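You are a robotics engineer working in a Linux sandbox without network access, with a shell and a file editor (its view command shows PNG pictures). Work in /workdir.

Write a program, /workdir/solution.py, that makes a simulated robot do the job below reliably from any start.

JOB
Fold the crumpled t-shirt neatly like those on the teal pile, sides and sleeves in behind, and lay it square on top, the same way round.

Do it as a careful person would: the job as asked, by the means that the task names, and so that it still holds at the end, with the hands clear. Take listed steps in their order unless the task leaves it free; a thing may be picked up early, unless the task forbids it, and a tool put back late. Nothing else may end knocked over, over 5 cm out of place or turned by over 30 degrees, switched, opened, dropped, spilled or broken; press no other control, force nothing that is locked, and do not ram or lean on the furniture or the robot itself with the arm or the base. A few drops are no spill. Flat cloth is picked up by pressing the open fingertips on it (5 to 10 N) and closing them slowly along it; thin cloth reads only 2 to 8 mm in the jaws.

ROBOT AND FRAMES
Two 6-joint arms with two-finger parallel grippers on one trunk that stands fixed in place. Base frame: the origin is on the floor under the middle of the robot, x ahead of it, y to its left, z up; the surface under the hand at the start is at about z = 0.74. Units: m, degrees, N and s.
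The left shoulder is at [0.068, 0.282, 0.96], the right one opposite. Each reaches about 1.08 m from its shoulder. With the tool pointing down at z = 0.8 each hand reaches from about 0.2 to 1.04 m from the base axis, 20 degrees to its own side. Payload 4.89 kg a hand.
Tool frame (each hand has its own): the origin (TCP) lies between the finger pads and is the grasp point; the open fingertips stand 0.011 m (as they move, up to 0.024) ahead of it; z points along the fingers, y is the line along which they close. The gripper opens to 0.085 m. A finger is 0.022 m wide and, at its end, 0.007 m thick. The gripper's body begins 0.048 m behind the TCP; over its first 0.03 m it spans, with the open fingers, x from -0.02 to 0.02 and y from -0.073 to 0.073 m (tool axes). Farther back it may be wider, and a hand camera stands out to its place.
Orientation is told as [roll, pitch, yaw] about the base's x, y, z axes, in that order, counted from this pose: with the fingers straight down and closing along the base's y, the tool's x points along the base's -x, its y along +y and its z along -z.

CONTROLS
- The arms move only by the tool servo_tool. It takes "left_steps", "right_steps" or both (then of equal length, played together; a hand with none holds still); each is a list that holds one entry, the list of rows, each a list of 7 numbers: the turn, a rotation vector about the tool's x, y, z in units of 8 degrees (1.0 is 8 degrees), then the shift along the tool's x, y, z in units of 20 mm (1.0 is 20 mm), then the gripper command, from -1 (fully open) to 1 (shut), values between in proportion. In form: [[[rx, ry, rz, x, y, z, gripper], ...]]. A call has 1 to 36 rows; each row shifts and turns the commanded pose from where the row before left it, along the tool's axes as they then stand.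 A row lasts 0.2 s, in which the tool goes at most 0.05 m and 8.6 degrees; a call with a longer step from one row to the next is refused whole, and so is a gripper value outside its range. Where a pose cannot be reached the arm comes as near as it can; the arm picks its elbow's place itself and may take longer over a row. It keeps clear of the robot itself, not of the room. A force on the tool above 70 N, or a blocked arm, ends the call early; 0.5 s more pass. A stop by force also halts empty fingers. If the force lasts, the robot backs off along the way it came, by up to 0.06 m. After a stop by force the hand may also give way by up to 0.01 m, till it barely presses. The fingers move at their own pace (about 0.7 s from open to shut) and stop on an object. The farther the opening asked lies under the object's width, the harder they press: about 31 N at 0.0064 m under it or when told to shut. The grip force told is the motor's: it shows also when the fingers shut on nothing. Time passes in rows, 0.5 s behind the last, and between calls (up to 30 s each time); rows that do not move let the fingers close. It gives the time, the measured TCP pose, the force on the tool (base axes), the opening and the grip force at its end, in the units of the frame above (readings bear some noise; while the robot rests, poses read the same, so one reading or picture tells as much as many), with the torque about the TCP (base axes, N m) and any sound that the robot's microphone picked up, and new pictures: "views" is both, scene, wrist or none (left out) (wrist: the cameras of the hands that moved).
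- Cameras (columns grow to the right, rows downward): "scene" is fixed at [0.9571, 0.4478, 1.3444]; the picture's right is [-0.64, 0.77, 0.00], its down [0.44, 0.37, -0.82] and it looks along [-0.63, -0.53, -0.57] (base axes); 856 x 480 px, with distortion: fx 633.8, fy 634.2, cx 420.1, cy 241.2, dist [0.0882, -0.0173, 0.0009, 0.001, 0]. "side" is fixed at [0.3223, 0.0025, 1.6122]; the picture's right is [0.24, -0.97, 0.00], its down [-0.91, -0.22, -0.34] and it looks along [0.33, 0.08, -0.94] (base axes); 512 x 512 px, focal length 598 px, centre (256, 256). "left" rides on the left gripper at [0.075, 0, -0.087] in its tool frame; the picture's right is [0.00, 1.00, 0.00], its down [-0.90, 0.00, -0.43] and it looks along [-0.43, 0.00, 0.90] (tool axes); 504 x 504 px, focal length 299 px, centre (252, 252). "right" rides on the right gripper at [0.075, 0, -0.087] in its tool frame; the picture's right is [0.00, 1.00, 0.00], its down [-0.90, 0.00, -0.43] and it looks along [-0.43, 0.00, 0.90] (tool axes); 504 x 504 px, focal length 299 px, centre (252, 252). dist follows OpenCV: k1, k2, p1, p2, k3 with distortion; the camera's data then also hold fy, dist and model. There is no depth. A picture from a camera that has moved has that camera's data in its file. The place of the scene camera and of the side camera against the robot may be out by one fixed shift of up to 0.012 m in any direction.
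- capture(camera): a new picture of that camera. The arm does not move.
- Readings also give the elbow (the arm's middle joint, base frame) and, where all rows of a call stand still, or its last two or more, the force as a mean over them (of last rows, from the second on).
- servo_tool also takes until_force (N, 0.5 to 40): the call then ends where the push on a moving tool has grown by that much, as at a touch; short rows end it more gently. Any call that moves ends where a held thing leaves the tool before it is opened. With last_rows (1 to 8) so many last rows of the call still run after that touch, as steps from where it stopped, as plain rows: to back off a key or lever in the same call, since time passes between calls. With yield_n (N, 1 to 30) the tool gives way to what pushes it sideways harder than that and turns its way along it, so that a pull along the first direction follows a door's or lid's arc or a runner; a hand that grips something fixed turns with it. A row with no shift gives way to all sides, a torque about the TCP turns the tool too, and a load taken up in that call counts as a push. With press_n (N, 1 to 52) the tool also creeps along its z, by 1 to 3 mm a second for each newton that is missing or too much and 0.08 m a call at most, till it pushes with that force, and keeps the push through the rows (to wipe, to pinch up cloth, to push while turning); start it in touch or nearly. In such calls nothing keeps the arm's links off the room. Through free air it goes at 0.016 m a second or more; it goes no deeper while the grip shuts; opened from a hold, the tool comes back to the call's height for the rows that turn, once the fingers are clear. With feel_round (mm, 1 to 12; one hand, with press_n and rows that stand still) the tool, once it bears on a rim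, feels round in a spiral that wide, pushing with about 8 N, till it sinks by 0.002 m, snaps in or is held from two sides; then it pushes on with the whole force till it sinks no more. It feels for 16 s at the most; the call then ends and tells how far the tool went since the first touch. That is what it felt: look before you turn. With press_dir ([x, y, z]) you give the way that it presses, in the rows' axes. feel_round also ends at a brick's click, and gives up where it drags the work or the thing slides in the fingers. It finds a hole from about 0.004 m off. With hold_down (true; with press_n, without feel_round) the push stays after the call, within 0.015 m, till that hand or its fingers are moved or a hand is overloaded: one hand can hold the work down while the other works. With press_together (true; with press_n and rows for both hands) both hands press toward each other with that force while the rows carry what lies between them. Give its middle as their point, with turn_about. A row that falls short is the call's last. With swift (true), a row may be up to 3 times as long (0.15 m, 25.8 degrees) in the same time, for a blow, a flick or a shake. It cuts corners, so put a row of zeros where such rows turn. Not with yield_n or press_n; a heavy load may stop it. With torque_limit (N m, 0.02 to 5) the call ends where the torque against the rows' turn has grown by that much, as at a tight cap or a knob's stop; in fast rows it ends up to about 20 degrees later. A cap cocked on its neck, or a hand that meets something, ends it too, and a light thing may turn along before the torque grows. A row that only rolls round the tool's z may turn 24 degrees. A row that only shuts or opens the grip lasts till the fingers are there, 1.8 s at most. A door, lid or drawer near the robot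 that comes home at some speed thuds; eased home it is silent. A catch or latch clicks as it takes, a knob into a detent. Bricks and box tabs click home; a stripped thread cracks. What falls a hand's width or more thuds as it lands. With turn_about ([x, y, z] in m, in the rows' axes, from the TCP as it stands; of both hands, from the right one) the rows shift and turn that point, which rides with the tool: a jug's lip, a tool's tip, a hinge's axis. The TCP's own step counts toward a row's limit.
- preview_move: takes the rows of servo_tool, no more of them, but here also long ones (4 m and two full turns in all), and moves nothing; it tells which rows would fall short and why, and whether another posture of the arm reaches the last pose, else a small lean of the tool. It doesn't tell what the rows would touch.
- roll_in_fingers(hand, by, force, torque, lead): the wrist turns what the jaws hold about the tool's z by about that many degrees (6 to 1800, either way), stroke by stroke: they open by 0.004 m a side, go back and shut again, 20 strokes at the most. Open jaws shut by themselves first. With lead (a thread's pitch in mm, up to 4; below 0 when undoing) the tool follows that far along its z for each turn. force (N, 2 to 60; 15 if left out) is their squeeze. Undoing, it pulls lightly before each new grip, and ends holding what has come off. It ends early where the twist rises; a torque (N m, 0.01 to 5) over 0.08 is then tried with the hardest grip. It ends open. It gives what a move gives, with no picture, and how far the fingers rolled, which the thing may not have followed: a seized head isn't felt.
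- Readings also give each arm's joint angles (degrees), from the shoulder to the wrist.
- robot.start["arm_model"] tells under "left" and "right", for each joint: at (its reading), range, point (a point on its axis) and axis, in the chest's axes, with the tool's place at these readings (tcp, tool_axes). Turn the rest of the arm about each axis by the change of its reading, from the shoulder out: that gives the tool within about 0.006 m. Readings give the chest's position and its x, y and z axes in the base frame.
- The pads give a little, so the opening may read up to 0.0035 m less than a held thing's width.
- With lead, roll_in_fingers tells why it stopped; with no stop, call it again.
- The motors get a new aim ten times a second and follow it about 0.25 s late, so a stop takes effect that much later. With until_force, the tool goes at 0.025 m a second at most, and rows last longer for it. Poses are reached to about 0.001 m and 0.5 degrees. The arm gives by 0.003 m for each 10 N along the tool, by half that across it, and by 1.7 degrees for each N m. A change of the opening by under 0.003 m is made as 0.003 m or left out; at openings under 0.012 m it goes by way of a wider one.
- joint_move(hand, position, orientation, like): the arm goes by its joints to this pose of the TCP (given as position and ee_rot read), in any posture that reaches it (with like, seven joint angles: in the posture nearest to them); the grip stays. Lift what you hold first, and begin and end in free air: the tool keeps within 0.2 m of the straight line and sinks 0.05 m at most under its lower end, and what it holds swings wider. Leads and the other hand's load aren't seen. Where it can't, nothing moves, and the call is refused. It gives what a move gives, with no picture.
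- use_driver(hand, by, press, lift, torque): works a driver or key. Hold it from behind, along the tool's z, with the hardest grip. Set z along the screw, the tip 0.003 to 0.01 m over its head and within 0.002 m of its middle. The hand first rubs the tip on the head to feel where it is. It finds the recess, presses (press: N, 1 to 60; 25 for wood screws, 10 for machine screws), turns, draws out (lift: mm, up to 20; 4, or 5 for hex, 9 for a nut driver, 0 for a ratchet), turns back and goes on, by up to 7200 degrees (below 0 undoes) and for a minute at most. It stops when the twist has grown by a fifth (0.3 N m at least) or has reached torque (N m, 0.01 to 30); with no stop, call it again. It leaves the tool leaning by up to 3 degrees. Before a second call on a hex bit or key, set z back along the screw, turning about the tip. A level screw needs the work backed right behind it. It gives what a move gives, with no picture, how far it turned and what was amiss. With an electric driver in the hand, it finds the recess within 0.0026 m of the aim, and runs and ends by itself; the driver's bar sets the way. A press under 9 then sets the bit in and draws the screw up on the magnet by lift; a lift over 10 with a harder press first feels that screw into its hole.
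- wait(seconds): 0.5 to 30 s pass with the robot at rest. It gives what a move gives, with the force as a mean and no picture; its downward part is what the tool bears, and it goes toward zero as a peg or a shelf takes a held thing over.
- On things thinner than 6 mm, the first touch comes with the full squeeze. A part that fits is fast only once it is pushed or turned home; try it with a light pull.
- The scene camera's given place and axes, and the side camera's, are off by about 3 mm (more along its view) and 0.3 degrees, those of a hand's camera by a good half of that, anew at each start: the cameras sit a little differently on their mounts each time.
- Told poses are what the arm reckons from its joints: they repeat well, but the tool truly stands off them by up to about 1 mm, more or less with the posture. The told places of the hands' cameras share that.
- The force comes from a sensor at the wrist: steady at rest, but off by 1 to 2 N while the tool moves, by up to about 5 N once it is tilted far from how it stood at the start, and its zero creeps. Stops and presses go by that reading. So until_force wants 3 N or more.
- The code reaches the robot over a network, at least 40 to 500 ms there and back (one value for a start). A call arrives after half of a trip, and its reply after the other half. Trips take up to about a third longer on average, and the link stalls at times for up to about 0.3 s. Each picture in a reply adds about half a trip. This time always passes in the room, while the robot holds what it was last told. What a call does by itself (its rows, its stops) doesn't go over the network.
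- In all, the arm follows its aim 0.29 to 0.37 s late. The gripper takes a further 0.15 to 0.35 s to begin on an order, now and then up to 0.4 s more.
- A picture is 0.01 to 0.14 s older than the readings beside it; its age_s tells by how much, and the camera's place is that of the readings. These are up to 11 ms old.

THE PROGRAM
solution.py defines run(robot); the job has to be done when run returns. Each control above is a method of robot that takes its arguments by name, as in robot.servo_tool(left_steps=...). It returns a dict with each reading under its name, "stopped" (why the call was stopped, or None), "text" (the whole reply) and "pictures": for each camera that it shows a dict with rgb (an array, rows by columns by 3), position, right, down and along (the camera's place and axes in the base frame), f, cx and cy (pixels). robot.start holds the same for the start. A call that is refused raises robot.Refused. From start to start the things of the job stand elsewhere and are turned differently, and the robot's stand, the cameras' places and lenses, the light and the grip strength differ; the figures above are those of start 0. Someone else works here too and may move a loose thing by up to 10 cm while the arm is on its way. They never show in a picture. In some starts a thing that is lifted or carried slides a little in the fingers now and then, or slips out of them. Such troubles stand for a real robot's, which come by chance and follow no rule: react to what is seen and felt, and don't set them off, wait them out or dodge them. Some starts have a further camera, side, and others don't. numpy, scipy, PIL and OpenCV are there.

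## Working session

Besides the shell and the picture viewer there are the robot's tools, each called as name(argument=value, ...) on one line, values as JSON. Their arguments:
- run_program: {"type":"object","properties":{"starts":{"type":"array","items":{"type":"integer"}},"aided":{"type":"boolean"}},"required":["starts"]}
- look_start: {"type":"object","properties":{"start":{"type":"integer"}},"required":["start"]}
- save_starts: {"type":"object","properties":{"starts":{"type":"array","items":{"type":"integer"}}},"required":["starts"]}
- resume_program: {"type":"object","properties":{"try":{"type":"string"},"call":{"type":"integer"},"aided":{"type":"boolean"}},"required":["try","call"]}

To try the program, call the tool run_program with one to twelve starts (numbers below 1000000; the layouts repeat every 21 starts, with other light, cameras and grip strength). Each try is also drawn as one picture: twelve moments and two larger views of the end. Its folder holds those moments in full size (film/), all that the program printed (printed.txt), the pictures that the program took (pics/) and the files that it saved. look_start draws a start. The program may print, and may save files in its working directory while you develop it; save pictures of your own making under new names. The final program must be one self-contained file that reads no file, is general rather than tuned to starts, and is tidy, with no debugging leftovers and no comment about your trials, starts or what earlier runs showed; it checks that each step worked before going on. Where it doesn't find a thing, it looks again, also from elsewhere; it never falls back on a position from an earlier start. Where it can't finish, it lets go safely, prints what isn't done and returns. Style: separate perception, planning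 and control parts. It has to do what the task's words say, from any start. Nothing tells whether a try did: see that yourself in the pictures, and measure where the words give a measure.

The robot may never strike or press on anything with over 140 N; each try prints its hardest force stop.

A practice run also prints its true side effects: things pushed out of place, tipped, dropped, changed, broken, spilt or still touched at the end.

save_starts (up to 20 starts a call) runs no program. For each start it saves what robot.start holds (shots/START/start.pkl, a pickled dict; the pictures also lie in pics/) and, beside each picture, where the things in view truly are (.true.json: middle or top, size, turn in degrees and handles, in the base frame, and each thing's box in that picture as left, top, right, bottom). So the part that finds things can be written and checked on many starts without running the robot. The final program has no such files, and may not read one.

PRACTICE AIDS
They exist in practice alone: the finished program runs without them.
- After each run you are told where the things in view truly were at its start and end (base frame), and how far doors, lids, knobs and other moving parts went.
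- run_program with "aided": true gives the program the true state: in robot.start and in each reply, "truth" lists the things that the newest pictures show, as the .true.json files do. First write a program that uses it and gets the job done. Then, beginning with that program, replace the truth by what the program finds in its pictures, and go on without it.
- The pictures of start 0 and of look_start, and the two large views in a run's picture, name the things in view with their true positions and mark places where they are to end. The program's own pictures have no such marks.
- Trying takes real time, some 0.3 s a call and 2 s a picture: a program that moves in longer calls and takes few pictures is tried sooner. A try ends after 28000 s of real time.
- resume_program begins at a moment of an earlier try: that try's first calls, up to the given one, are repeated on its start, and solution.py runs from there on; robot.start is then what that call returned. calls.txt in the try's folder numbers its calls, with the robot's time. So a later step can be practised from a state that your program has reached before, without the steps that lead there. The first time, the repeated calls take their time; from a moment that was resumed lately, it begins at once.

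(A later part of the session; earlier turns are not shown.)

```bash
cd /workdir; ls; wc -l src/*.py; for s in 2 4 7 10 14 19; do echo "=== $s"; grep -v '^\[' runs/029_start$s/printed.txt | cut -c1-220 | head -120; done
```

```text
__pycache__
build.sh
layouts.pkl
pics
runs
shots
solution.py
src
src_v1
src_v2
src_v3
src_v4
start0
tools
view
  140 src/a_base.py
  275 src/b_see.py
  299 src/c_plan.py
  164 src/d_ctl.py
  356 src/e_job.py
   20 src/z_dev.py
 1254 total
=== 2
ROOM 0.376 1.042 0.626
SHIRT area 0.034 whole True mark None hem None corners [[0.422, -0.054], [0.446, 0.112]] pile ([0.51, -0.363], 20.0)
STEP shake_out 
ROOM 0.376 1.042 0.626
SHIRT area 0.131 whole True mark None hem ([0.412, 0.052], 1.4) corners [[0.416, -0.116], [0.408, 0.22]] pile ([0.51, -0.363], 20.0)
STEP spread 
SHIRT area 0.165 whole True mark ([0.75, 0.086], 2.0) hem ([0.396, 0.079], 0.0) corners [[0.396, -0.08], [0.396, 0.238]] pile ([0.51, -0.363], 20.0)
  OUTLINE collar 0.120 length 0.359 spread True | left print 0.199 hem 0.165 min 0.167 out 0.013 tucked False | right print 0.196 hem 0.148 min 0.150 out 0.017 tucked False
STEP tuck_right 
PLAN ([0.456, -0.07], 30.0)
SHIRT area 0.135 whole True mark ([0.772, 0.112], 30.5) hem None corners [[0.5, -0.152], [0.38, 0.086]] pile ([0.51, -0.363], 20.0)
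  OUTLINE collar 0.118 length 0.365 spread True | left print 0.233 hem 0.155 min 0.176 out 0.038 tucked False | right print 0.095 hem 0.088 min 0.089 out 0.002 tucked True
STEP tuck_left 
SHIRT area 0.087 whole True mark ([0.768, 0.13], 31.0) hem None corners [[0.496, -0.134], [0.408, 0.024]] pile ([0.51, -0.363], 20.0)
  OUTLINE collar 0.111 length 0.368 spread True | left print 0.091 hem 0.097 min 0.090 out 0.002 tucked True | right print 0.090 hem 0.091 min 0.089 out 0.001 tucked True
STEP stack 
HOVER ([0.506, -0.361], 20.5)
HOVER None
INSPECT True pile ([0.51, -0.363], 20.0) print ([0.019, -0.007], np.float64(-5.0)) extent [-0.116 -0.11 ] [0.126 0.101] None
WIDTHS [(0.095, -0.091, 0.185), (0.094, -0.094, 0.189), (0.096, -0.102, 0.198), (0.101, -0.11, 0.211), (0.097, -0.107, 0.204)]
A step did not work: the shirt is on the pile, but forced.
STEP take_off 
SHIRT area 0.028 whole True mark None hem None corners [[0.704, 0.082], [0.684, 0.21]] pile ([0.51, -0.363], 20.0)
STEP shake_out 
A step did not work: the shirt has moved.
ROOM 0.376 1.042 0.626
SHIRT area 0.028 whole True mark None hem None corners [[0.702, 0.084], [0.684, 0.212]] pile ([0.51, -0.363], 20.0)
STEP shake_out 
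A step did not work: the shirt has moved.
ROOM 0.376 1.042 0.626
SHIRT area 0.028 whole True mark None hem None corners [[0.702, 0.082], [0.684, 0.212]] pile ([0.51, -0.363], 20.0)
STEP shake_out 
A step did not work: the shirt has moved.
ROOM 0.376 1.042 0.626
SHIRT area 0.028 whole True mark None hem None corners [[0.702, 0.082], [0.684, 0.212]] pile ([0.51, -0.363], 20.0)
STEP shake_out 
A step did not work: the shirt has moved.
ROOM 0.376 1.042 0.626
SHIRT area 0.028 whole True mark None hem None corners [[0.704, 0.08], [0.684, 0.212]] pile ([0.51, -0.363], 20.0)
STEP shake_out 
A step did not work: the shirt has moved.
ROOM 0.376 1.042 0.626
SHIRT area 0.028 whole True mark None hem None corners [[0.702, 0.082], [0.684, 0.212]] pile ([0.51, -0.363], 20.0)
STEP shake_out 
A step did not work: the shirt has moved.
ROOM 0.376 1.042 0.626
SHIRT area 0.03 whole True mark None hem None corners [[0.702, 0.084], [0.684, 0.212]] pile ([0.51, -0.363], 20.0)
STEP shake_out 
A step did not work: the shirt has moved.
ROOM 0.376 1.042 0.626
SHIRT area 0.029 whole True mark None hem None corners [[0.702, 0.084], [0.684, 0.212]] pile ([0.51, -0.363], 20.0)
STEP shake_out 
A step did not work: the shirt has moved.
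ROOM 0.376 1.042 0.626
SHIRT area 0.028 whole True mark None hem None corners [[0.702, 0.084], [0.684, 0.212]] pile ([0.51, -0.361], 20.0)
STEP shake_out 
A step did not work: the shirt has moved.
ROOM 0.376 1.042 0.626
SHIRT area 0.028 whole True mark None hem None corners [[0.702, 0.082], [0.684, 0.212]] pile ([0.51, -0.363], 20.0)
STEP shake_out 
A step did not work: the shirt has moved.
ROOM 0.376 1.042 0.626
SHIRT area 0.028 whole True mark None hem None corners [[0.702, 0.084], [0.684, 0.212]] pile ([0.51, -0.363], 20.0)
STEP shake_out 
A step did not work: the shirt has moved.
Not done: the t-shirt does not lie folded on the pile.
............................................................................................................................................................................................................................
=== 4
ROOM 0.530 1.296 0.928
SHIRT area 0.033 whole True mark None hem None corners [[0.754, 0.244], [0.792, 0.408]] pile ([0.818, 0.044], 26.5)
STEP shake_out 
ROOM 0.530 1.296 0.928
SHIRT area 0.136 whole True mark None hem ([0.547, 0.43], 4.3) corners [[0.56, 0.258], [0.534, 0.602]] pile ([0.818, 0.044], 26.5)
STEP spread 
SHIRT area 0.109 whole True mark ([0.748, 0.436], -4.5) hem ([0.54, 0.452], 0.0) corners [[0.54, 0.292], [0.54, 0.612]] pile ([0.818, 0.044], 26.5)
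  OUTLINE collar 0.112 length 0.207 spread True | left print 0.201 hem 0.164 min 0.170 out 0.004 tucked False | right print 0.197 hem 0.150 min 0.155 out 0.013 tucked False
STEP tuck_right 
PLAN ([0.6, 0.204], 25.0)
SHIRT area 0.134 whole True mark ([0.926, 0.354], 28.0) hem None corners [[0.642, 0.112], [0.524, 0.348]] pile ([0.818, 0.044], 26.5)
  OUTLINE collar 0.112 length 0.366 spread True | left print 0.242 hem 0.161 min 0.184 out 0.033 tucked False | right print 0.090 hem 0.078 min 0.079 out 0.004 tucked True
STEP tuck_left 
SHIRT area 0.087 whole True mark ([0.922, 0.374], 29.5) hem None corners [[0.636, 0.126], [0.552, 0.29]] pile ([0.818, 0.044], 26.5)
  OUTLINE collar 0.109 length 0.371 spread True | left print 0.091 hem 0.113 min 0.091 out 0.006 tucked True | right print 0.089 hem 0.081 min 0.078 out 0.006 tucked True
STEP draw_nearer draw 0.12
SHIRT area 0.074 whole True mark ([0.798, 0.312], 28.5) hem None corners [[0.524, 0.084], [0.526, 0.27]] pile ([0.818, 0.044], 26.5)
  OUTLINE collar 0.114 length 0.317 spread True | left print 0.091 hem 0.097 min 0.090 out 0.004 tucked True | right print 0.090 hem 0.074 min 0.080 out 0.002 tucked True
STEP stack 
HOVER ([0.818, 0.046], 27.0)
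HOVER None
INSPECT False pile ([0.818, 0.044], 26.5) print ([0.009, 0.0], np.float64(0.0)) extent [-0.123 -0.109] [0.117 0.124] its size is not the pile's
WIDTHS [(0.099, -0.086, 0.185), (0.104, -0.098, 0.202), (0.111, -0.102, 0.213), (0.122, -0.107, 0.229), (0.107, -0.099, 0.206)]
A step did not work: the shirt is on the pile, but forced.
STEP take_off 
SHIRT area 0.036 whole True mark None hem None corners [[0.848, 0.328], [0.778, 0.442]] pile ([0.818, 0.044], 26.5)
STEP shake_out 
ROOM 0.530 1.296 0.928
SHIRT area 0.049 whole True mark None hem None corners [[0.81, 0.27], [0.754, 0.44]] pile ([0.818, 0.044], 26.5)
STEP shake_out 
ROOM 0.530 1.296 0.928
SHIRT area 0.062 whole True mark ([0.914, 0.424], -27.0) hem None corners [[0.602, 0.362], [0.6, 0.388]] pile ([0.818, 0.044], 26.5)
  OUTLINE collar 0.065 length 0.149 spread False | left print 0.163 hem -0.015 min 0.080 out 0.008 tucked False | right print 0.095 hem 0.308 min 0.042 out 0.010 tucked False
STEP shake_out 
ROOM 0.530 1.296 0.928
SHIRT area 0.063 whole True mark ([0.78, 0.38], -180.0) hem None corners [[0.698, 0.242], [0.672, 0.426]] pile ([0.818, 0.044], 26.5)
  OUTLINE collar 0.116 length 0.124 spread False | left print 0.150 hem 0.029 min 0.100 out 0.009 tucked False | right print 0.113 hem 0.195 min 0.082 out 0.001 tucked False
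STEP shake_out 
ROOM 0.530 1.296 0.928
SHIRT area 0.083 whole True mark None hem None corners [[0.652, 0.392], [0.834, 0.698]] pile ([0.818, 0.044], 26.5)
STEP shake_out 
A step did not work: the right hand fell short.
ROOM 0.530 1.296 0.928
SHIRT area 0.089 whole True mark None hem None corners [[0.666, 0.382], [0.738, 0.618]] pile ([0.818, 0.044], 26.5)
STEP shake_out 
A step did not work: the right hand fell short.
ROOM 0.530 1.296 0.928
SHIRT area 0.039 whole True mark None hem None corners [[0.878, 0.21], [0.704, 0.43]] pile ([0.818, 0.044], 26.5)
STEP shake_out 
ROOM 0.530 1.296 0.928
SHIRT area 0.038 whole True mark None hem None corners [[0.734, 0.374], [0.748, 0.432]] pile ([0.818, 0.044], 26.5)
STEP shake_out 
A step did not work: the right hand fell short.
ROOM 0.530 1.296 0.928
SHIRT area 0.114 whole True mark ([0.756, 0.348], -139.5) hem None corners [[0.712, 0.218], [0.574, 0.532]] pile ([0.818, 0.044], 26.5)
  OUTLINE collar 0.118 length 0.202 spread False | left print 0.206 hem 0.085 min 0.085 out 0.064 tucked False | right print 0.234 hem 0.140 min 0.173 out 0.115 tucked False
STEP shake_out 
A step did not work: the right hand fell short.
ROOM 0.530 1.296 0.928
SHIRT area 0.115 whole True mark ([0.758, 0.356], -140.0) hem None corners [[0.706, 0.23], [0.58, 0.55]] pile ([0.818, 0.044], 26.5)
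  OUTLINE collar 0.121 length 0.203 spread False | left print 0.205 hem 0.070 min 0.085 out 0.056 tucked False | right print 0.233 hem 0.147 min 0.174 out 0.100 tucked False
STEP shake_out 
A step did not work: the right hand fell short.
Not done: the t-shirt does not lie folded on the pile.
............................................................................................................................................................................................................................
=== 7
ROOM 0.434 1.192 0.580
SHIRT area 0.033 whole True mark None hem None corners [[0.652, -0.164], [0.574, -0.022]] pile ([0.722, -0.366], 17.5)
STEP shake_out 
ROOM 0.434 1.192 0.580
SHIRT area 0.135 whole True mark None hem ([0.448, 0.06], 3.3) corners [[0.458, -0.112], [0.438, 0.232]] pile ([0.722, -0.366], 17.5)
STEP spread 
SHIRT area 0.162 whole True mark ([0.804, 0.078], -1.0) hem ([0.447, 0.08], -1.0) corners [[0.444, -0.086], [0.45, 0.246]] pile ([0.722, -0.366], 17.5)
  OUTLINE collar 0.113 length 0.359 spread True | left print 0.201 hem 0.157 min 0.166 out 0.015 tucked False | right print 0.189 hem 0.157 min 0.165 out 0.011 tucked False
STEP tuck_right 
PLAN ([0.514, -0.07], 30.0)
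SHIRT area 0.13 whole True mark ([0.838, 0.11], 30.5) hem None corners [[0.56, -0.146], [0.438, 0.092]] pile ([0.722, -0.366], 17.5)
  OUTLINE collar 0.109 length 0.367 spread True | left print 0.229 hem 0.170 min 0.185 out 0.037 tucked False | right print 0.084 hem 0.081 min 0.081 out 0.002 tucked True
STEP tuck_left 
SHIRT area 0.087 whole True mark ([0.834, 0.128], 32.5) hem None corners [[0.562, -0.136], [0.47, 0.032]] pile ([0.722, -0.366], 17.5)
  OUTLINE collar 0.106 length 0.370 spread True | left print 0.095 hem 0.120 min 0.093 out 0.002 tucked True | right print 0.086 hem 0.078 min 0.077 out 0.002 tucked True
STEP stack 
HOVER None
HOVER None
INSPECT True pile ([0.722, -0.366], 17.5) print ([0.008, -0.007], np.float64(-1.5)) extent [-0.121 -0.1  ] [0.121 0.096] None
WIDTHS [(0.096, -0.099, 0.194), (0.094, -0.097, 0.19), (0.095, -0.1, 0.194), (0.096, -0.099, 0.195), (0.093, -0.098, 0.191)]
A step did not work: the shirt is on the pile, but forced.
STEP take_off 
SHIRT area 0.021 whole True mark None hem None corners [[0.816, 0.13], [0.768, 0.282]] pile ([0.722, -0.366], 17.5)
STEP shake_out 
ROOM 0.434 1.192 0.580
SHIRT area 0.041 whole True mark None hem None corners [[0.732, 0.062], [0.718, 0.244]] pile ([0.722, -0.366], 17.5)
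STEP shake_out 
ROOM 0.434 1.192 0.580
SHIRT area 0.132 whole True mark None hem ([0.447, 0.096], 3.0) corners [[0.456, -0.074], [0.438, 0.266]] pile ([0.722, -0.366], 17.5)
STEP spread 
SHIRT area 0.162 whole True mark ([0.798, 0.082], 1.0) hem ([0.444, 0.074], 0.7) corners [[0.446, -0.092], [0.442, 0.24]] pile ([0.722, -0.366], 17.0)
  OUTLINE collar 0.115 length 0.358 spread True | left print 0.192 hem 0.163 min 0.170 out 0.010 tucked False | right print 0.195 hem 0.155 min 0.164 out 0.017 tucked False
STEP tuck_right 
PLAN ([0.544, -0.12], 45.0)
SHIRT area 0.129 whole True mark ([0.802, 0.138], 46.0) hem None corners [[0.426, 0.004], [0.654, 0.302]] pile ([0.722, -0.366], 17.0)
  OUTLINE collar 0.110 length 0.364 spread True | left print 0.209 hem 0.174 min 0.181 out 0.014 tucked False | right print 0.090 hem 0.084 min 0.083 out 0.002 tucked True
STEP tuck_left 
SHIRT area 0.085 whole True mark ([0.794, 0.15], 46.0) hem None corners [[0.5, -0.072], [0.472, -0.028]] pile ([0.722, -0.366], 17.0)
  OUTLINE collar 0.107 length 0.367 spread True | left print 0.094 hem 0.107 min 0.094 out 0.006 tucked True | right print 0.086 hem 0.080 min 0.076 out 0.003 tucked True
STEP stack 
HOVER None
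HOVER None
INSPECT True pile ([0.722, -0.366], 17.0) print ([0.012, 0.005], np.float64(3.0)) extent [-0.119 -0.102] [0.119 0.113] None
WIDTHS [(0.093, -0.093, 0.185), (0.097, -0.094, 0.192), (0.106, -0.098, 0.204), (0.113, -0.1, 0.213), (0.113, -0.102, 0.215)]
The t-shirt lies folded on the pile.
............................................................................................................................................................................................................................
=== 10
ROOM 0.434 1.196 0.708
SHIRT area 0.034 whole True mark None hem None corners [[0.58, 0.126], [0.654, 0.32]] pile ([0.691, -0.083], 6.0)
STEP shake_out 
A step did not work: the shirt has moved.
ROOM 0.434 1.196 0.708
SHIRT area 0.06 whole True mark None hem None corners [[0.534, 0.186], [0.512, 0.254]] pile ([0.691, -0.083], 6.0)
STEP shake_out 
A step did not work: the shirt has moved.
ROOM 0.434 1.196 0.708
SHIRT area 0.069 whole True mark ([0.77, 0.292], -39.0) hem None corners [[0.538, 0.146], [0.514, 0.29]] pile ([0.691, -0.083], 6.0)
  OUTLINE collar 0.064 length 0.122 spread False | left print 0.197 hem 0.127 min 0.099 out 0.064 tucked False | right print 0.166 hem 0.376 min 0.029 out 0.036 tucked False
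STEP shake_out 
A step did not work: the shirt has moved.
ROOM 0.434 1.196 0.708
SHIRT area 0.059 whole True mark None hem None corners [[0.54, 0.132], [0.526, 0.294]] pile ([0.691, -0.083], 6.0)
STEP shake_out 
A step did not work: the shirt has moved.
ROOM 0.434 1.196 0.708
SHIRT area 0.067 whole True mark ([0.758, 0.312], -38.5) hem None corners [[0.562, 0.126], [0.52, 0.292]] pile ([0.691, -0.083], 6.0)
  OUTLINE collar 0.061 length 0.097 spread False | left print 0.191 hem 0.088 min 0.102 out 0.041 tucked False | right print 0.238 hem 0.331 min 0.138 out 0.033 tucked False
STEP shake_out 
A step did not work: the shirt has moved.
ROOM 0.434 1.196 0.708
SHIRT area 0.069 whole True mark ([0.758, 0.318], -39.5) hem None corners [[0.54, 0.128], [0.52, 0.298]] pile ([0.691, -0.083], 6.0)
  OUTLINE collar 0.068 length 0.092 spread False | left print 0.196 hem 0.056 min 0.101 out 0.024 tucked False | right print 0.259 hem 0.305 min 0.221 out 0.012 tucked False
STEP shake_out 
A step did not work: the shirt has moved.
ROOM 0.434 1.196 0.708
SHIRT area 0.072 whole True mark ([0.756, 0.318], -40.0) hem None corners [[0.544, 0.134], [0.516, 0.302]] pile ([0.691, -0.083], 6.0)
  OUTLINE collar 0.069 length 0.096 spread False | left print 0.200 hem 0.050 min 0.103 out 0.024 tucked False | right print 0.255 hem 0.294 min 0.224 out 0.012 tucked False
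STEP shake_out 
A step did not work: the shirt has moved.
ROOM 0.434 1.196 0.708
SHIRT area 0.074 whole True mark ([0.754, 0.318], -40.5) hem None corners [[0.542, 0.14], [0.508, 0.304]] pile ([0.691, -0.083], 6.0)
  OUTLINE collar 0.074 length 0.098 spread False | left print 0.190 hem 0.077 min 0.096 out 0.040 tucked False | right print 0.251 hem 0.303 min 0.200 out 0.017 tucked False
STEP shake_out 
A step did not work: the shirt has moved.
ROOM 0.434 1.196 0.708
SHIRT area 0.065 whole True mark None hem None corners [[0.664, 0.118], [0.778, 0.564]] pile ([0.691, -0.083], 6.0)
STEP shake_out 
A step did not work: the shirt has moved.
ROOM 0.434 1.196 0.708
SHIRT area 0.071 whole True mark ([0.764, 0.32], -38.0) hem None corners [[0.526, 0.192], [0.502, 0.302]] pile ([0.691, -0.083], 6.0)
  OUTLINE collar 0.059 length 0.115 spread False | left print 0.187 hem 0.053 min 0.092 out 0.031 tucked False | right print 0.223 hem 0.321 min 0.128 out 0.032 tucked False
STEP shake_out 
A step did not work: the shirt has moved.
ROOM 0.434 1.196 0.708
SHIRT area 0.071 whole True mark None hem None corners [[0.654, 0.11], [0.786, 0.568]] pile ([0.691, -0.083], 6.0)
STEP shake_out 
ROOM 0.434 1.196 0.708
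SHIRT area 0.131 whole True mark None hem ([0.488, 0.254], 4.2) corners [[0.5, 0.092], [0.476, 0.416]] pile ([0.691, -0.083], 6.0)
STEP spread 
SHIRT area 0.161 whole True mark ([0.806, 0.312], 7.5) hem None corners [[0.474, 0.114], [0.45, 0.424]] pile ([0.691, -0.083], 6.0)
  OUTLINE collar 0.120 length 0.356 spread True | left print 0.195 hem 0.163 min 0.163 out 0.015 tucked False | right print 0.194 hem 0.149 min 0.154 out 0.012 tucked False
STEP tuck_right 
A step did not work: the shirt has moved.
SHIRT area 0.161 whole True mark ([0.806, 0.312], 7.5) hem None corners [[0.474, 0.114], [0.452, 0.426]] pile ([0.691, -0.083], 6.0)
  OUTLINE collar 0.120 length 0.356 spread True | left print 0.195 hem 0.163 min 0.163 out 0.015 tucked False | right print 0.194 hem 0.149 min 0.154 out 0.014 tucked False
STEP tuck_right 
A step did not work: the shirt has moved.
SHIRT area 0.161 whole True mark ([0.806, 0.312], 7.5) hem None corners [[0.474, 0.114], [0.452, 0.426]] pile ([0.691, -0.083], 6.0)
  OUTLINE collar 0.120 length 0.356 spread True | left print 0.195 hem 0.163 min 0.163 out 0.014 tucked False | right print 0.194 hem 0.149 min 0.154 out 0.012 tucked False
STEP tuck_right 
A step did not work: the shirt has moved.
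SHIRT area 0.161 whole True mark ([0.806, 0.312], 7.5) hem None corners [[0.474, 0.114], [0.452, 0.426]] pile ([0.691, -0.083], 6.0)
  OUTLINE collar 0.120 length 0.356 spread True | left print 0.195 hem 0.163 min 0.163 out 0.015 tucked False | right print 0.194 hem 0.149 min 0.154 out 0.012 tucked False
STEP shake_out 
A step did not work: the shirt has moved.
ROOM 0.434 1.196 0.708
SHIRT area 0.08 whole True mark None hem None corners [[0.498, 0.204], [0.52, 0.3]] pile ([0.691, -0.083], 6.0)
STEP shake_out 
A step did not work: the shirt has moved.
Not done: the t-shirt does not lie folded on the pile.
............................................................................................................................................................................................................................
=== 14
ROOM 0.530 1.292 0.816
SHIRT area 0.033 whole True mark None hem None corners [[0.64, 0.162], [0.682, 0.322]] pile ([0.78, -0.126], -16.5)
STEP shake_out 
ROOM 0.530 1.292 0.816
SHIRT area 0.133 whole True mark None hem ([0.552, 0.241], 2.6) corners [[0.56, 0.068], [0.544, 0.414]] pile ([0.78, -0.126], -16.5)
STEP spread 
SHIRT area 0.154 whole True mark ([0.88, 0.26], -1.5) hem ([0.537, 0.267], 0.4) corners [[0.538, 0.11], [0.536, 0.424]] pile ([0.78, -0.126], -16.5)
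  OUTLINE collar 0.111 length 0.338 spread True | left print 0.198 hem 0.160 min 0.160 out 0.011 tucked False | right print 0.183 hem 0.160 min 0.157 out 0.020 tucked False
STEP tuck_right 
PLAN ([0.61, 0.094], 30.0)
SHIRT area 0.131 whole True mark ([0.926, 0.272], 28.5) hem None corners [[0.654, 0.016], [0.536, 0.246]] pile ([0.78, -0.126], -16.5)
  OUTLINE collar 0.109 length 0.361 spread True | left print 0.233 hem 0.150 min 0.169 out 0.032 tucked False | right print 0.090 hem 0.097 min 0.089 out 0.002 tucked True
STEP tuck_left 
SHIRT area 0.085 whole True mark ([0.926, 0.29], 29.5) hem None corners [[0.648, 0.034], [0.562, 0.194]] pile ([0.78, -0.126], -16.5)
  OUTLINE collar 0.103 length 0.369 spread True | left print 0.092 hem 0.099 min 0.090 out 0.004 tucked True | right print 0.087 hem 0.089 min 0.085 out 0.002 tucked True
STEP draw_nearer draw 0.07
SHIRT area 0.083 whole True mark ([0.854, 0.25], 29.0) hem None corners [[0.578, -0.002], [0.506, 0.152]] pile ([0.78, -0.126], -16.5)
  OUTLINE collar 0.108 length 0.365 spread True | left print 0.091 hem 0.092 min 0.088 out 0.004 tucked True | right print 0.087 hem 0.087 min 0.085 out 0.002 tucked True
STEP stack 
HOVER None
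HOVER ([0.782, -0.126], -16.0)
INSPECT True pile ([0.78, -0.126], -16.5) print ([0.008, 0.0], np.float64(1.5)) extent [-0.122 -0.113] [0.115 0.11 ] None
WIDTHS [(0.093, -0.094, 0.187), (0.093, -0.096, 0.189), (0.097, -0.101, 0.198), (0.105, -0.108, 0.213), (0.103, -0.112, 0.215)]
A step did not work: the shirt is on the pile, but forced.
STEP take_off 
SHIRT area 0.033 whole True mark None hem None corners [[0.818, 0.262], [0.794, 0.362]] pile ([0.78, -0.126], -16.5)
STEP shake_out 
ROOM 0.530 1.292 0.816
SHIRT area 0.041 whole True mark None hem None corners [[0.668, 0.232], [0.692, 0.302]] pile ([0.78, -0.126], -16.5)
STEP shake_out 
ROOM 0.530 1.292 0.816
SHIRT area 0.12 whole True mark None hem ([0.584, 0.279], -6.7) corners [[0.564, 0.11], [0.602, 0.446]] pile ([0.78, -0.126], -16.5)
STEP spread 
SHIRT area 0.153 whole True mark ([0.866, 0.266], -1.5) hem None corners [[0.53, 0.11], [0.538, 0.418]] pile ([0.778, -0.126], -16.5)
  OUTLINE collar 0.117 length 0.324 spread True | left print 0.203 hem 0.155 min 0.158 out 0.009 tucked False | right print 0.193 hem 0.163 min 0.164 out 0.010 tucked False
STEP tuck_right 
PLAN ([0.62, 0.104], 35.0)
SHIRT area 0.133 whole True mark ([0.916, 0.316], 34.5) hem None corners [[0.668, 0.038], [0.53, 0.26]] pile ([0.78, -0.126], -16.5)
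  OUTLINE collar 0.116 length 0.359 spread True | left print 0.237 hem 0.151 min 0.176 out 0.037 tucked False | right print 0.094 hem 0.092 min 0.091 out 0.001 tucked True
STEP tuck_left 
SHIRT area 0.09 whole True mark ([0.91, 0.334], 35.0) hem None corners [[0.666, 0.044], [0.562, 0.204]] pile ([0.78, -0.126], -16.5)
  OUTLINE collar 0.109 length 0.365 spread True | left print 0.090 hem 0.097 min 0.089 out 0.006 tucked True | right print 0.099 hem 0.104 min 0.097 out 0.002 tucked True
STEP draw_nearer draw 0.09
SHIRT area 0.086 whole True mark ([0.824, 0.274], 35.5) hem None corners [[0.576, -0.008], [0.522, 0.17]] pile ([0.78, -0.126], -16.5)
  OUTLINE collar 0.112 length 0.364 spread True | left print 0.090 hem 0.095 min 0.089 out 0.006 tucked True | right print 0.098 hem 0.097 min 0.095 out 0.001 tucked True
STEP stack 
HOVER None
HOVER ([0.782, -0.126], -16.0)
INSPECT True pile ([0.78, -0.126], -16.5) print ([0.013, 0.012], np.float64(4.0)) extent [-0.119 -0.104] [0.123 0.122] None
WIDTHS [(0.096, -0.1, 0.196), (0.104, -0.099, 0.203), (0.111, -0.101, 0.212), (0.12, -0.103, 0.223), (0.122, -0.097, 0.219)]
The t-shirt lies folded on the pile.
............................................................................................................................................................................................................................
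=== 19
ROOM 0.374 1.146 0.630
SHIRT area 0.03 whole True mark None hem None corners [[0.54, -0.04], [0.582, 0.1]] pile ([0.596, -0.365], 8.5)
STEP shake_out 
ROOM 0.374 1.146 0.630
SHIRT area 0.122 whole True mark None hem ([0.429, 0.081], -1.8) corners [[0.424, -0.078], [0.434, 0.24]] pile ([0.596, -0.365], 8.5)
STEP spread 
SHIRT area 0.158 whole True mark ([0.746, 0.092], 0.5) hem ([0.396, 0.08], 0.0) corners [[0.396, -0.082], [0.396, 0.242]] pile ([0.596, -0.365], 8.5)
  OUTLINE collar 0.121 length 0.356 spread True | left print 0.183 hem 0.152 min 0.157 out 0.008 tucked False | right print 0.193 hem 0.160 min 0.167 out 0.025 tucked False
STEP tuck_right 
PLAN ([0.454, -0.07], 30.0)
SHIRT area 0.123 whole True mark ([0.776, 0.114], 28.5) hem None corners [[0.498, -0.142], [0.386, 0.092]] pile ([0.596, -0.365], 8.5)
  OUTLINE collar 0.112 length 0.364 spread True | left print 0.191 hem 0.161 min 0.169 out 0.010 tucked False | right print 0.088 hem 0.094 min 0.084 out 0.002 tucked True
STEP tuck_left 
SHIRT area 0.087 whole True mark ([0.772, 0.128], 29.5) hem None corners [[0.498, -0.138], [0.41, 0.036]] pile ([0.596, -0.365], 8.5)
  OUTLINE collar 0.109 length 0.365 spread True | left print 0.095 hem 0.101 min 0.093 out 0.005 tucked True | right print 0.083 hem 0.100 min 0.079 out 0.002 tucked True
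STEP stack 
HOVER None
HOVER ([0.598, -0.365], 9.0)
INSPECT True pile ([0.596, -0.365], 8.5) print ([-0.0, -0.014], np.float64(-5.0)) extent [-0.128 -0.119] [0.121 0.098] None
WIDTHS [(0.093, -0.098, 0.191), (0.093, -0.105, 0.198), (0.096, -0.115, 0.211), (0.097, -0.119, 0.216), (0.094, -0.117, 0.211)]
A step did not work: the shirt is on the pile, but forced.
STEP take_off 
SHIRT area 0.065 whole True mark None hem None corners [[0.606, -0.088], [0.544, 0.088]] pile ([0.596, -0.365], 8.5)
STEP shake_out 
ROOM 0.374 1.146 0.630
SHIRT area 0.13 whole True mark None hem ([0.412, 0.076], 0.7) corners [[0.414, -0.088], [0.41, 0.24]] pile ([0.596, -0.365], 8.5)
STEP spread 
SHIRT area 0.159 whole True mark None hem None corners [[0.396, -0.082], [0.392, 0.228]] pile ([0.596, -0.365], 8.5)
STEP shake_out 
ROOM 0.374 1.146 0.630
SHIRT area 0.056 whole True mark None hem None corners [[0.518, -0.1], [0.544, 0.136]] pile ([0.596, -0.365], 8.5)
STEP shake_out 
ROOM 0.374 1.146 0.630
SHIRT area 0.053 whole True mark None hem None corners [[0.486, -0.084], [0.444, 0.054]] pile ([0.596, -0.365], 8.5)
STEP shake_out 
ROOM 0.374 1.146 0.630
SHIRT area 0.121 whole True mark None hem ([0.417, 0.064], 4.7) corners [[0.43, -0.094], [0.404, 0.222]] pile ([0.596, -0.365], 8.5)
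STEP spread 
SHIRT area 0.154 whole True mark ([0.738, 0.066], 0.5) hem None corners [[0.394, -0.076], [0.39, 0.228]] pile ([0.596, -0.365], 8.5)
  OUTLINE collar 0.116 length 0.356 spread True | left print 0.195 hem 0.171 min 0.175 out 0.008 tucked False | right print 0.187 hem 0.119 min 0.131 out 0.017 tucked False
STEP tuck_right 
PLAN ([0.484, -0.12], 45.0)
SHIRT area 0.122 whole True mark ([0.744, 0.134], 46.5) hem None corners [[0.374, -0.002], [0.38, 0.016]] pile ([0.596, -0.365], 8.5)
  OUTLINE collar 0.115 length 0.363 spread True | left print 0.197 hem 0.179 min 0.183 out 0.008 tucked False | right print 0.080 hem 0.071 min 0.073 out 0.004 tucked True
STEP tuck_left 
SHIRT area 0.086 whole True mark ([0.736, 0.146], 46.0) hem None corners [[0.408, -0.042], [0.408, -0.032]] pile ([0.596, -0.365], 8.5)
  OUTLINE collar 0.111 length 0.364 spread True | left print 0.097 hem 0.116 min 0.096 out 0.005 tucked True | right print 0.078 hem 0.080 min 0.077 out 0.003 tucked False
STEP shake_out 
ROOM 0.374 1.146 0.630
SHIRT area 0.046 whole True mark None hem None corners [[0.474, -0.056], [0.464, 0.012]] pile ([0.596, -0.365], 8.5)
STEP shake_out 
ROOM 0.374 1.146 0.630
SHIRT area 0.109 whole True mark None hem ([0.45, 0.11], -11.9) corners [[0.416, -0.052], [0.482, 0.27]] pile ([0.596, -0.365], 8.5)
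STEP spread 
Not done: the t-shirt does not lie folded on the pile.
............................................................................................................................................................................................................................
```

```bash
cd /workdir; cat src/a_base.py src/b_see.py
```

```text
"""Unfold a crumpled t-shirt, fold it like those on the pile and lay it on top.

The shirt is shaken out by hanging it from its corners and laid face up. Its sides are tucked in
behind; it is then lifted across its middle and laid on the pile, so that the hem half goes under.
Before every step the hand cameras look at the shirt, and its state decides which step comes next.
Units are metres and degrees; headings are counted from the base's x towards its y.
"""
from contextlib import suppress
from itertools import cycle

import cv2
import numpy as np
from scipy.spatial.transform import Rotation

HANDS = ("left", "right")
SIDE = {"left": 1, "right": -1}
OTHER = {"left": "right", "right": "left"}
FINGERTIP = 0.025           # ahead of the TCP, with the jaws nearly shut

TABLE_Z = 0.74
PILE_Z = 0.781              # top of the pile
STACK_Z = 0.797             # the edges of a further shirt on it
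PILE_HALF = (0.119, 0.105)  # half length and half width of a folded shirt
PILE_PRINT = (-0.007, 0.004)    # the middle of the zigzag, from the middle of a folded shirt

BODY_HALF = 0.174           # half width of the shirt's body
SLEEVE_HALF = 0.255         # half span of its sleeves
HEM_TO_PRINT = 0.355
PRINT_TO_COLLAR = 0.112
LENGTH = HEM_TO_PRINT + PRINT_TO_COLLAR
SIDE_FOLD = 0.094           # the side folds, from the shirt's middle line
SIDE_FOLD_AT_HEM = 0.095
CROSS_FOLD = 0.128          # the cross fold, below the zigzag
SHOULDER = 0.05             # where a side fold is held, above the zigzag

ZIGZAG = [(0, 0.066), (0, 0.036), (-0.018, 0.03), (0.018, 0.0185), (-0.018, 0.007),
          (0.018, -0.004), (-0.018, -0.015), (0.018, -0.026), (0, -0.033), (0, -0.066)]
LETTERING = [(-0.036, 0.067), (-0.036, -0.067), (-0.049, -0.067), (-0.049, 0.067)]


class StepFailed(Exception):
    """A step did not go as planned; the shirt has to be looked at again."""


# ------------------------------------------------------------------------------------------------
# Geometry
# ------------------------------------------------------------------------------------------------

def unit(heading):
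    angle = np.radians(heading)
    return np.stack([np.cos(angle), np.sin(angle)], -1)


def heading_of(vector):
    return np.degrees(np.arctan2(vector[..., 1], vector[..., 0]))


def wrapped(angle, period=360):
    return (angle + period / 2) % period - period / 2


def distance(a, b):
    return np.linalg.norm(np.subtract(a, b), axis=-1)


def box(ahead, left, spacing):
    """A grid of (ahead, left) points that fills a rectangle."""
    steps = [np.linspace(low, high, int(abs(high - low) / spacing) + 2) for low, high in (ahead, left)]
    return np.stack(np.meshgrid(*steps), -1).reshape(-1, 2)


class Frame:
    """A place and a heading on the table. For a shirt, ahead is from the hem to the collar."""

    def __init__(self, origin, heading):
        self.origin = np.asarray(origin, float)
        self.heading = heading
        self.ahead = unit(heading)
        self.left = unit(heading + 90)

    def at(self, ahead, left=0.0):
        return self.origin + ahead * self.ahead + left * self.left

    def moved(self, ahead, left=0.0):
        return Frame(self.at(ahead, left), self.heading)

    def to_table(self, points):
        return self.origin + np.asarray(points) @ np.stack([self.ahead, self.left])

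    def to_local(self, points):
        return (points - self.origin) @ np.stack([self.ahead, self.left]).T


def across(right, left):
    """The frame midway between a right and a left point."""
    return Frame((right + left) / 2, heading_of(left - right) - 90)


def pose(point, z, yaw=0.0, lean=(0.0, 0.0)):
    """A tool pose: x, y, z of the fingertips, yaw, and the fingers' lean (a level vector, in degrees).

    The fingers close across the yaw; the camera is on the side that the yaw points away from.
    """
    point, lean = np.asarray(point, float), np.asarray(lean, float)
    parts = point[..., 0], point[..., 1], z, yaw, lean[..., 0], lean[..., 1]
    return np.stack(np.broadcast_arrays(*parts), -1)


def shifted(start, level=(0.0, 0.0), up=0.0):
    return start + pose(level, up)


DOWNWARD = np.diag([-1.0, 1.0, -1.0])


def tool_axes(poses):
    flat = np.reshape(poses, (-1, 6))
    lean = Rotation.from_rotvec(flat[:, [5, 4, 3]] * [1, -1, 0], degrees=True)
    yaw = Rotation.from_rotvec(flat[:, [5, 4, 3]] * [0, 0, 1], degrees=True)
    return ((lean * yaw).as_matrix() @ DOWNWARD).reshape(*np.shape(poses)[:-1], 3, 3)


def pose_from_axes(tip, axes, near_yaw):
    lean = unit(heading_of(axes[:2, 2])) * np.degrees(np.arccos(np.clip(-axes[2, 2], -1, 1)))
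    upright = DOWNWARD @ tool_axes(pose((0, 0), 0, 0, lean)).T @ axes
    yaw = heading_of(-upright[:2, 0])
    return pose(tip[:2], tip[2], near_yaw + wrapped(yaw - near_yaw), lean)


def pose_from_reading(position, roll_pitch_yaw, near_yaw):
    axes = Rotation.from_euler("xyz", roll_pitch_yaw, degrees=True).as_matrix() @ DOWNWARD
    return pose_from_axes(position + FINGERTIP * axes[:, 2], axes, near_yaw)


def carried(grip, start, goal, z, lean=0.0):
    """A pose taken along from one frame to another, at a new height and leant ahead."""
    turn = goal.heading - start.heading
    axes = tool_axes(pose((0, 0), 0, turn, lean * goal.ahead)) @ DOWNWARD @ tool_axes(grip)
    return pose_from_axes((*goal.to_table(start.to_local(grip[:2])), z), axes, grip[3] + turn)

# ------------------------------------------------------------------------------------------------
# Perception
# ------------------------------------------------------------------------------------------------

CELL = 0.002
GRID_XS = np.arange(0.1, 1.4, CELL)
GRID_YS = np.arange(-0.8, 1.1, CELL)
GRID = np.stack(np.meshgrid(GRID_XS, GRID_YS, indexing="ij"), -1).astype(np.float32)
FINGERTIP_ROW = 283         # a hand camera sees its own fingers below this row
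PRINT_SCORE = 0.75          # least correlation that counts as the whole print


def disc(radius):
    size = 2 * round(radius / CELL) + 1
    return cv2.getStructuringElement(cv2.MORPH_ELLIPSE, (size, size))


def morphed(mask, operation, radius):
    return cv2.morphologyEx(mask.astype(np.uint8), operation, disc(radius)) > 0


def blobs(mask):
    """The connected parts of a mask, as an image of labels and the area of each label."""
    _, labels, stats, _ = cv2.connectedComponentsWithStats(mask.astype(np.uint8), connectivity=4)
    areas = stats[:, cv2.CC_STAT_AREA] * CELL ** 2
    areas[0] = 0
    return labels, areas


def sample(mask, points):
    index = np.rint((points - GRID[0, 0]) / CELL).astype(int)
    index = np.clip(index, 0, np.subtract(mask.shape, 1))
    return mask[index[..., 0], index[..., 1]]


class TopView:
    """A hand camera's picture as a map of one level plane, with the cloth and its print marked."""

    def __init__(self, picture, height, jaws_open=True):
        self.eye = np.asarray(picture["position"])
        self.height = height
        rays = np.dstack([GRID, np.full(GRID.shape[:2], height)]) - self.eye
        depth = np.maximum(rays @ picture["along"], 1e-3)
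        column = picture["cx"] + picture["f"] * (rays @ picture["right"]) / depth
        row = picture["cy"] + picture["f"] * (rays @ picture["down"]) / depth
        rows, columns = picture["rgb"].shape[:2]
        between_fingers = jaws_open & (abs(column - columns / 2) < 80) & (row < 430)
        self.seen = ((column > 1) & (column < columns - 2) & (row > 1)
                     & ((row < FINGERTIP_ROW) | between_fingers))

        smooth = cv2.GaussianBlur(picture["rgb"].astype(np.float32), (0, 0), 0.8)
        mapped = cv2.remap(smooth, column.astype(np.float32), row.astype(np.float32), cv2.INTER_LINEAR)
        red, green, blue = np.moveaxis(mapped + 1, -1, 0)
        redness = 2 * red / (green + blue)
        self.blueness = blue / green
        self.lit = self.seen & (green > 25)
        teal = (redness + 0.8 * np.maximum(0, self.blueness - 1) < 0.68) & (self.blueness > 0.5) & (green > 8)
        teal = morphed(self.seen & teal, cv2.MORPH_OPEN, CELL)
        labels, areas = blobs(self.seen & ~teal)
        self.cloth = self.seen & (areas[labels] < 0.007)
        inner = morphed(self.cloth, cv2.MORPH_ERODE, 0.006)
        self.ink = (np.clip((redness - 0.58) / 0.35, 0, 1) * inner).astype(np.float32)

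    def pile_shadow(self, pile):
        """The cells that the pile covers or hides."""
        corners = pile.to_table(box(*[(-half - 0.012, half + 0.012) for half in PILE_HALF], 1.0))
        scales = [(self.eye[2] - self.height) / (self.eye[2] - z) for z in (TABLE_Z, PILE_Z)]
        points = np.vstack([self.eye[:2] + scale * (corners - self.eye[:2]) for scale in scales])
        hull = cv2.convexHull(np.rint((points - GRID[0, 0]) / CELL)[:, ::-1].astype(np.int32))
        return cv2.fillConvexPoly(np.zeros(GRID.shape[:2], np.uint8), hull, 1) > 0

    def differs_from(self, other, point, radius):
        """Whether the cloth round a point lies otherwise than in another view."""
        region = self.lit & other.lit & (distance(GRID, point) < radius)
        change = morphed((self.cloth != other.cloth) & region, cv2.MORPH_OPEN, 0.007)
        return change.sum() * CELL ** 2 > 0.0004


def print_template(heading, half=42):
    frame = Frame((0, 0), heading)
    image = np.zeros((2 * half + 1, 2 * half + 1), np.uint8)
    zigzag, lettering = (np.rint(16 * (frame.to_table(shape)[:, ::-1] / CELL + half)).astype(np.int32)
                         for shape in (ZIGZAG, LETTERING))
    cv2.polylines(image, [zigzag], False, 255, 2, cv2.LINE_AA, 4)
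    cv2.fillConvexPoly(image, lettering, 200, cv2.LINE_AA, 4)
    return cv2.GaussianBlur(image.astype(np.float32), (0, 0), 1.2)


def find_print(view, region):
    """The frame of the print (at the middle of the zigzag) within a region of a view, or None."""
    ink = view.ink * region
    cells = np.argwhere(ink > 0.5)
    if len(cells) * CELL ** 2 < 0.0006:
        return None
    low, high = cells.min(0), cells.max(0) + 1
    border = 60
    patch = np.pad(ink[low[0]:high[0], low[1]:high[1]], border)
    patch = cv2.GaussianBlur(patch, (0, 0), 1.2) + np.indices(patch.shape).sum(0) % 2 * np.float32(0.05)

    def match(heading):
        template = print_template(heading)
        scores = cv2.matchTemplate(patch.astype(np.float32), template, cv2.TM_CCOEFF_NORMED)
        _, score, _, (column, row) = cv2.minMaxLoc(scores)
        cell = low - border + (row, column) + len(template) // 2
        return score, heading, *(GRID[0, 0] + cell * CELL)

    coarse = max(map(match, np.arange(-180.0, 180, 5)))[1]
    score, heading, x, y = max(map(match, coarse + np.arange(-4, 4.1, 0.5)))
    return Frame((x, y), heading) if score > PRINT_SCORE else None


def find_pile(picture, near=None, jaws_open=True):
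    """The frame of the pile's top, or None. It is a print with a folded shirt's outline round it."""
    view = TopView(picture, PILE_Z - 0.002, jaws_open)
    region = view.seen if near is None else distance(GRID, near.origin) < 0.2
    length, width = PILE_HALF
    inside = box((0.03 - length, length - 0.035), (0.025 - width, width - 0.025), 0.01)
    beyond = box((-length - 0.045, -length - 0.03), (-width, width), 0.01)
    for _ in range(2):
        mark = find_print(view, region)
        if mark is None:
            break
        pile = mark.moved(-PILE_PRINT[0], -PILE_PRINT[1])
        filled = sample(view.cloth | ~view.seen, pile.to_table(inside)).mean()
        if filled > 0.97 and sample(view.cloth, pile.to_table(beyond)).mean() < 0.6:
            return pile
        region = region & (distance(GRID, mark.origin) > 0.09)
    return None


def stack_fault(picture, pile):
    """What is wrong with a shirt that has been laid on the pile, or None."""
    view = TopView(picture, STACK_Z)
    labels, _ = blobs(morphed(view.cloth, cv2.MORPH_OPEN, CELL))
    mask = view.cloth & (labels == sample(labels, pile.origin))
    mark = find_print(view, mask)
    if mark is None or abs(wrapped(mark.heading - pile.heading)) > 7:
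        return "its print does not lie straight on top"
    local = pile.to_local(GRID[mask])
    low, high = local.min(0), local.max(0)
    if abs(high - low - np.multiply(2, PILE_HALF)).max() > 0.019:
        return "its size is not the pile's"
    if max(abs(high - PILE_HALF).max(), abs(low + PILE_HALF).max()) > 0.019:
        return "its edges are not over the pile's"
    if (abs(pile.to_local(mark.origin) - (low + high) / 2 - PILE_PRINT) > (0.028, 0.014)).any():
        return "its collar is not in the middle"
    for axis, way in ((0, -1), (1, -1), (1, 1)):
        alongs = np.arange(low[1 - axis], high[1 - axis], 0.01)
        edge = np.array([np.max(way * local[abs(local[:, 1 - axis] - along) < 0.005, axis], initial=0.0)
                         for along in alongs])
        straight = np.polyfit(alongs[3:-3], edge[3:-3], 1)
        if np.max(edge - np.polyval(straight, alongs)) > 0.012:
            return "something sticks out"
        if abs(straight[0]) > 0.17:
            return "it is not square"
    return None


def find_table(picture, inside):
    """The near, far and left bounds of the table, traced from a point on it."""
    view = TopView(picture, TABLE_Z)
    bare = view.seen & ~morphed(view.cloth, cv2.MORPH_DILATE, 0.012)
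    tint = np.median(view.blueness[bare & (distance(GRID, inside) < 0.2)])
    off_table = bare & (view.blueness < 0.86 * tint)

    def bound(axis, way, half_band):
        band = abs(GRID[..., 1 - axis] - inside[1 - axis]) < half_band
        seen, off = ((mask & band).sum(1 - axis) for mask in (view.seen, off_table))
        coordinates = (GRID_XS, GRID_YS)[axis]
        ends = coordinates[(way * (coordinates - inside[axis]) > 0) & (off >= 0.6 * seen)]
        return way * np.min(way * ends, initial=np.max(way * coordinates))

    return bound(0, -1, 0.25), bound(0, 1, 0.25), bound(1, 1, 0.1)


class Shirt:
    """The loose shirt as one picture shows it."""

    def __init__(self, picture, pile, table_edge=0.0):
        self.view = TopView(picture, TABLE_Z + 0.005)
        loose = morphed(self.view.cloth & ~self.view.pile_shadow(pile), cv2.MORPH_OPEN, 0.004)
        labels, areas = blobs(loose)
        self.area = areas.max()
        self.found = self.area > 0.002
        if not self.found:
            return
        self.mask = labels == areas.argmax()
        self.points = GRID[self.mask].astype(float)
        self.middle = self.points.mean(0)
        self.whole = not (morphed(self.mask, cv2.MORPH_DILATE, 0.006) & ~self.view.seen).any()
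        self.mark = find_print(self.view, self.mask)
        self.outline = Outline(self, table_edge) if self.mark else None

    def cover(self, frame, ahead, left):
        """The share of a rectangle that the shirt covers."""
        return sample(self.mask, frame.to_table(box(ahead, left, 0.004))).mean()

    def tip(self, scores):
        """The corner with the highest score, heading into the cloth."""
        corner = self.points[np.argmax(scores)]
        inward = self.points[distance(self.points, corner) < 0.045].mean(0) - corner
        return Frame(corner, heading_of(inward))

    def near_corners(self, heading):
        """The right and the left corner of the end that lies away from a heading."""
        return [self.points[np.argmax(self.points @ unit(heading + side * 140))] for side in (-1, 1)]

    def hem(self, heading, width=2 * BODY_HALF, tolerance=0.035):
        """The frame of a straight, square-cornered end of about this width, or None."""
        right, left = self.near_corners(heading)
        right, left = self.near_corners(across(right, left).heading)
        frame, half = across(right, left), distance(right, left) / 2
        if abs(2 * half - width) > tolerance:
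            return None
        filled = self.cover(frame, (0.012, 0.05), (0.025 - half, half - 0.025))
        beyond = self.cover(frame, (-0.04, -0.018), (-half, half))
        beside = max(self.cover(frame, (0, 0.05), (side * (half + 0.025), side * (half + 0.04)))
                     for side in (-1, 1))
        return frame if filled > 0.9 and beyond < 0.1 and beside < 0.2 else None


class Outline:
    """The outline of a shirt that lies face up, measured from its print. Its hem may hang off the table."""

    def __init__(self, shirt, table_edge):
        self.mark = shirt.mark.moved(0, -PILE_PRINT[1])
        self.local = self.mark.to_local(shirt.points[shirt.points[:, 0] > table_edge - 0.005])
        self.collar = self.local[abs(self.local[:, 1]) < 0.08, 0].max()
        ends = [self.hem_at(left) for left in (-0.07, 0.0, 0.07)]
        self.length = -np.median(ends)
        self.overhangs = self.mark.at(-self.length)[0] < table_edge + 0.005
        self.aheads = np.arange(min(max(ends) + (0.04 if self.overhangs else 0.015), 0.0), SHOULDER, 0.01)
        bands = [self.local[abs(self.local[:, 0] - ahead) < 0.005, 1] for ahead in self.aheads]
        self.widths = {hand: np.array([np.max(SIDE[hand] * band, initial=0.0) for band in bands])
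                       for hand in HANDS}
        narrowest = min(widths.min() for widths in self.widths.values())
        self.spread_out = (abs(self.collar - PRINT_TO_COLLAR) < 0.02 and self.length > 0.15
                           and (self.overhangs or np.ptp(ends) < 0.035) and narrowest > 0.06)
        self.full_length = self.overhangs or abs(self.length - HEM_TO_PRINT) < 0.025

    def hem_at(self, left):
        """How far ahead of the print the cloth begins, on a line at this distance to the left."""
        return np.min(self.local[abs(self.local[:, 1] - left) < 0.012, 0], initial=0.0)

    def edge(self, side):
        """The straight line that fits a side's edge: its distance from the middle line, by how far ahead."""
        return np.poly1d(np.polyfit(self.aheads, self.widths[side], 1))

    def hem_width(self, side):
        """How far from the middle line a side's edge lies at the hem."""
        return self.widths[side][:4].mean()

    def is_open(self, side):
        """Whether a side reaches out far enough to be tucked in."""
        return self.widths[side].min() > SIDE_FOLD + 0.015

    def is_tucked(self, side):
        """Whether a side ends in a straight fold at the right place, with nothing sticking out."""
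        edge = self.edge(side)
        outermost = np.max(SIDE[side] * self.local[:, 1] - edge(self.local[:, 0]))
        return (abs(edge(0) - SIDE_FOLD) < 0.015 and abs(edge(-self.length) - SIDE_FOLD_AT_HEM) < 0.045
                and outermost < 0.014)

    def is_strip(self):
        """Whether both sides are tucked in and run side by side down to the hem."""
        width = sum(map(self.hem_width, HANDS))
        return all(map(self.is_tucked, HANDS)) and abs(width - 2 * SIDE_FOLD_AT_HEM) < 0.027

    def cross_fold(self):
        """The frame on the middle line of a tucked shirt where it is to be folded across."""
        middle = (self.edge("left") - self.edge("right")) / 2
        heading = self.mark.heading + np.degrees(np.arctan(middle.deriv()(0)))
        return Frame(self.mark.at(-CROSS_FOLD, middle(-CROSS_FOLD)), heading)
```

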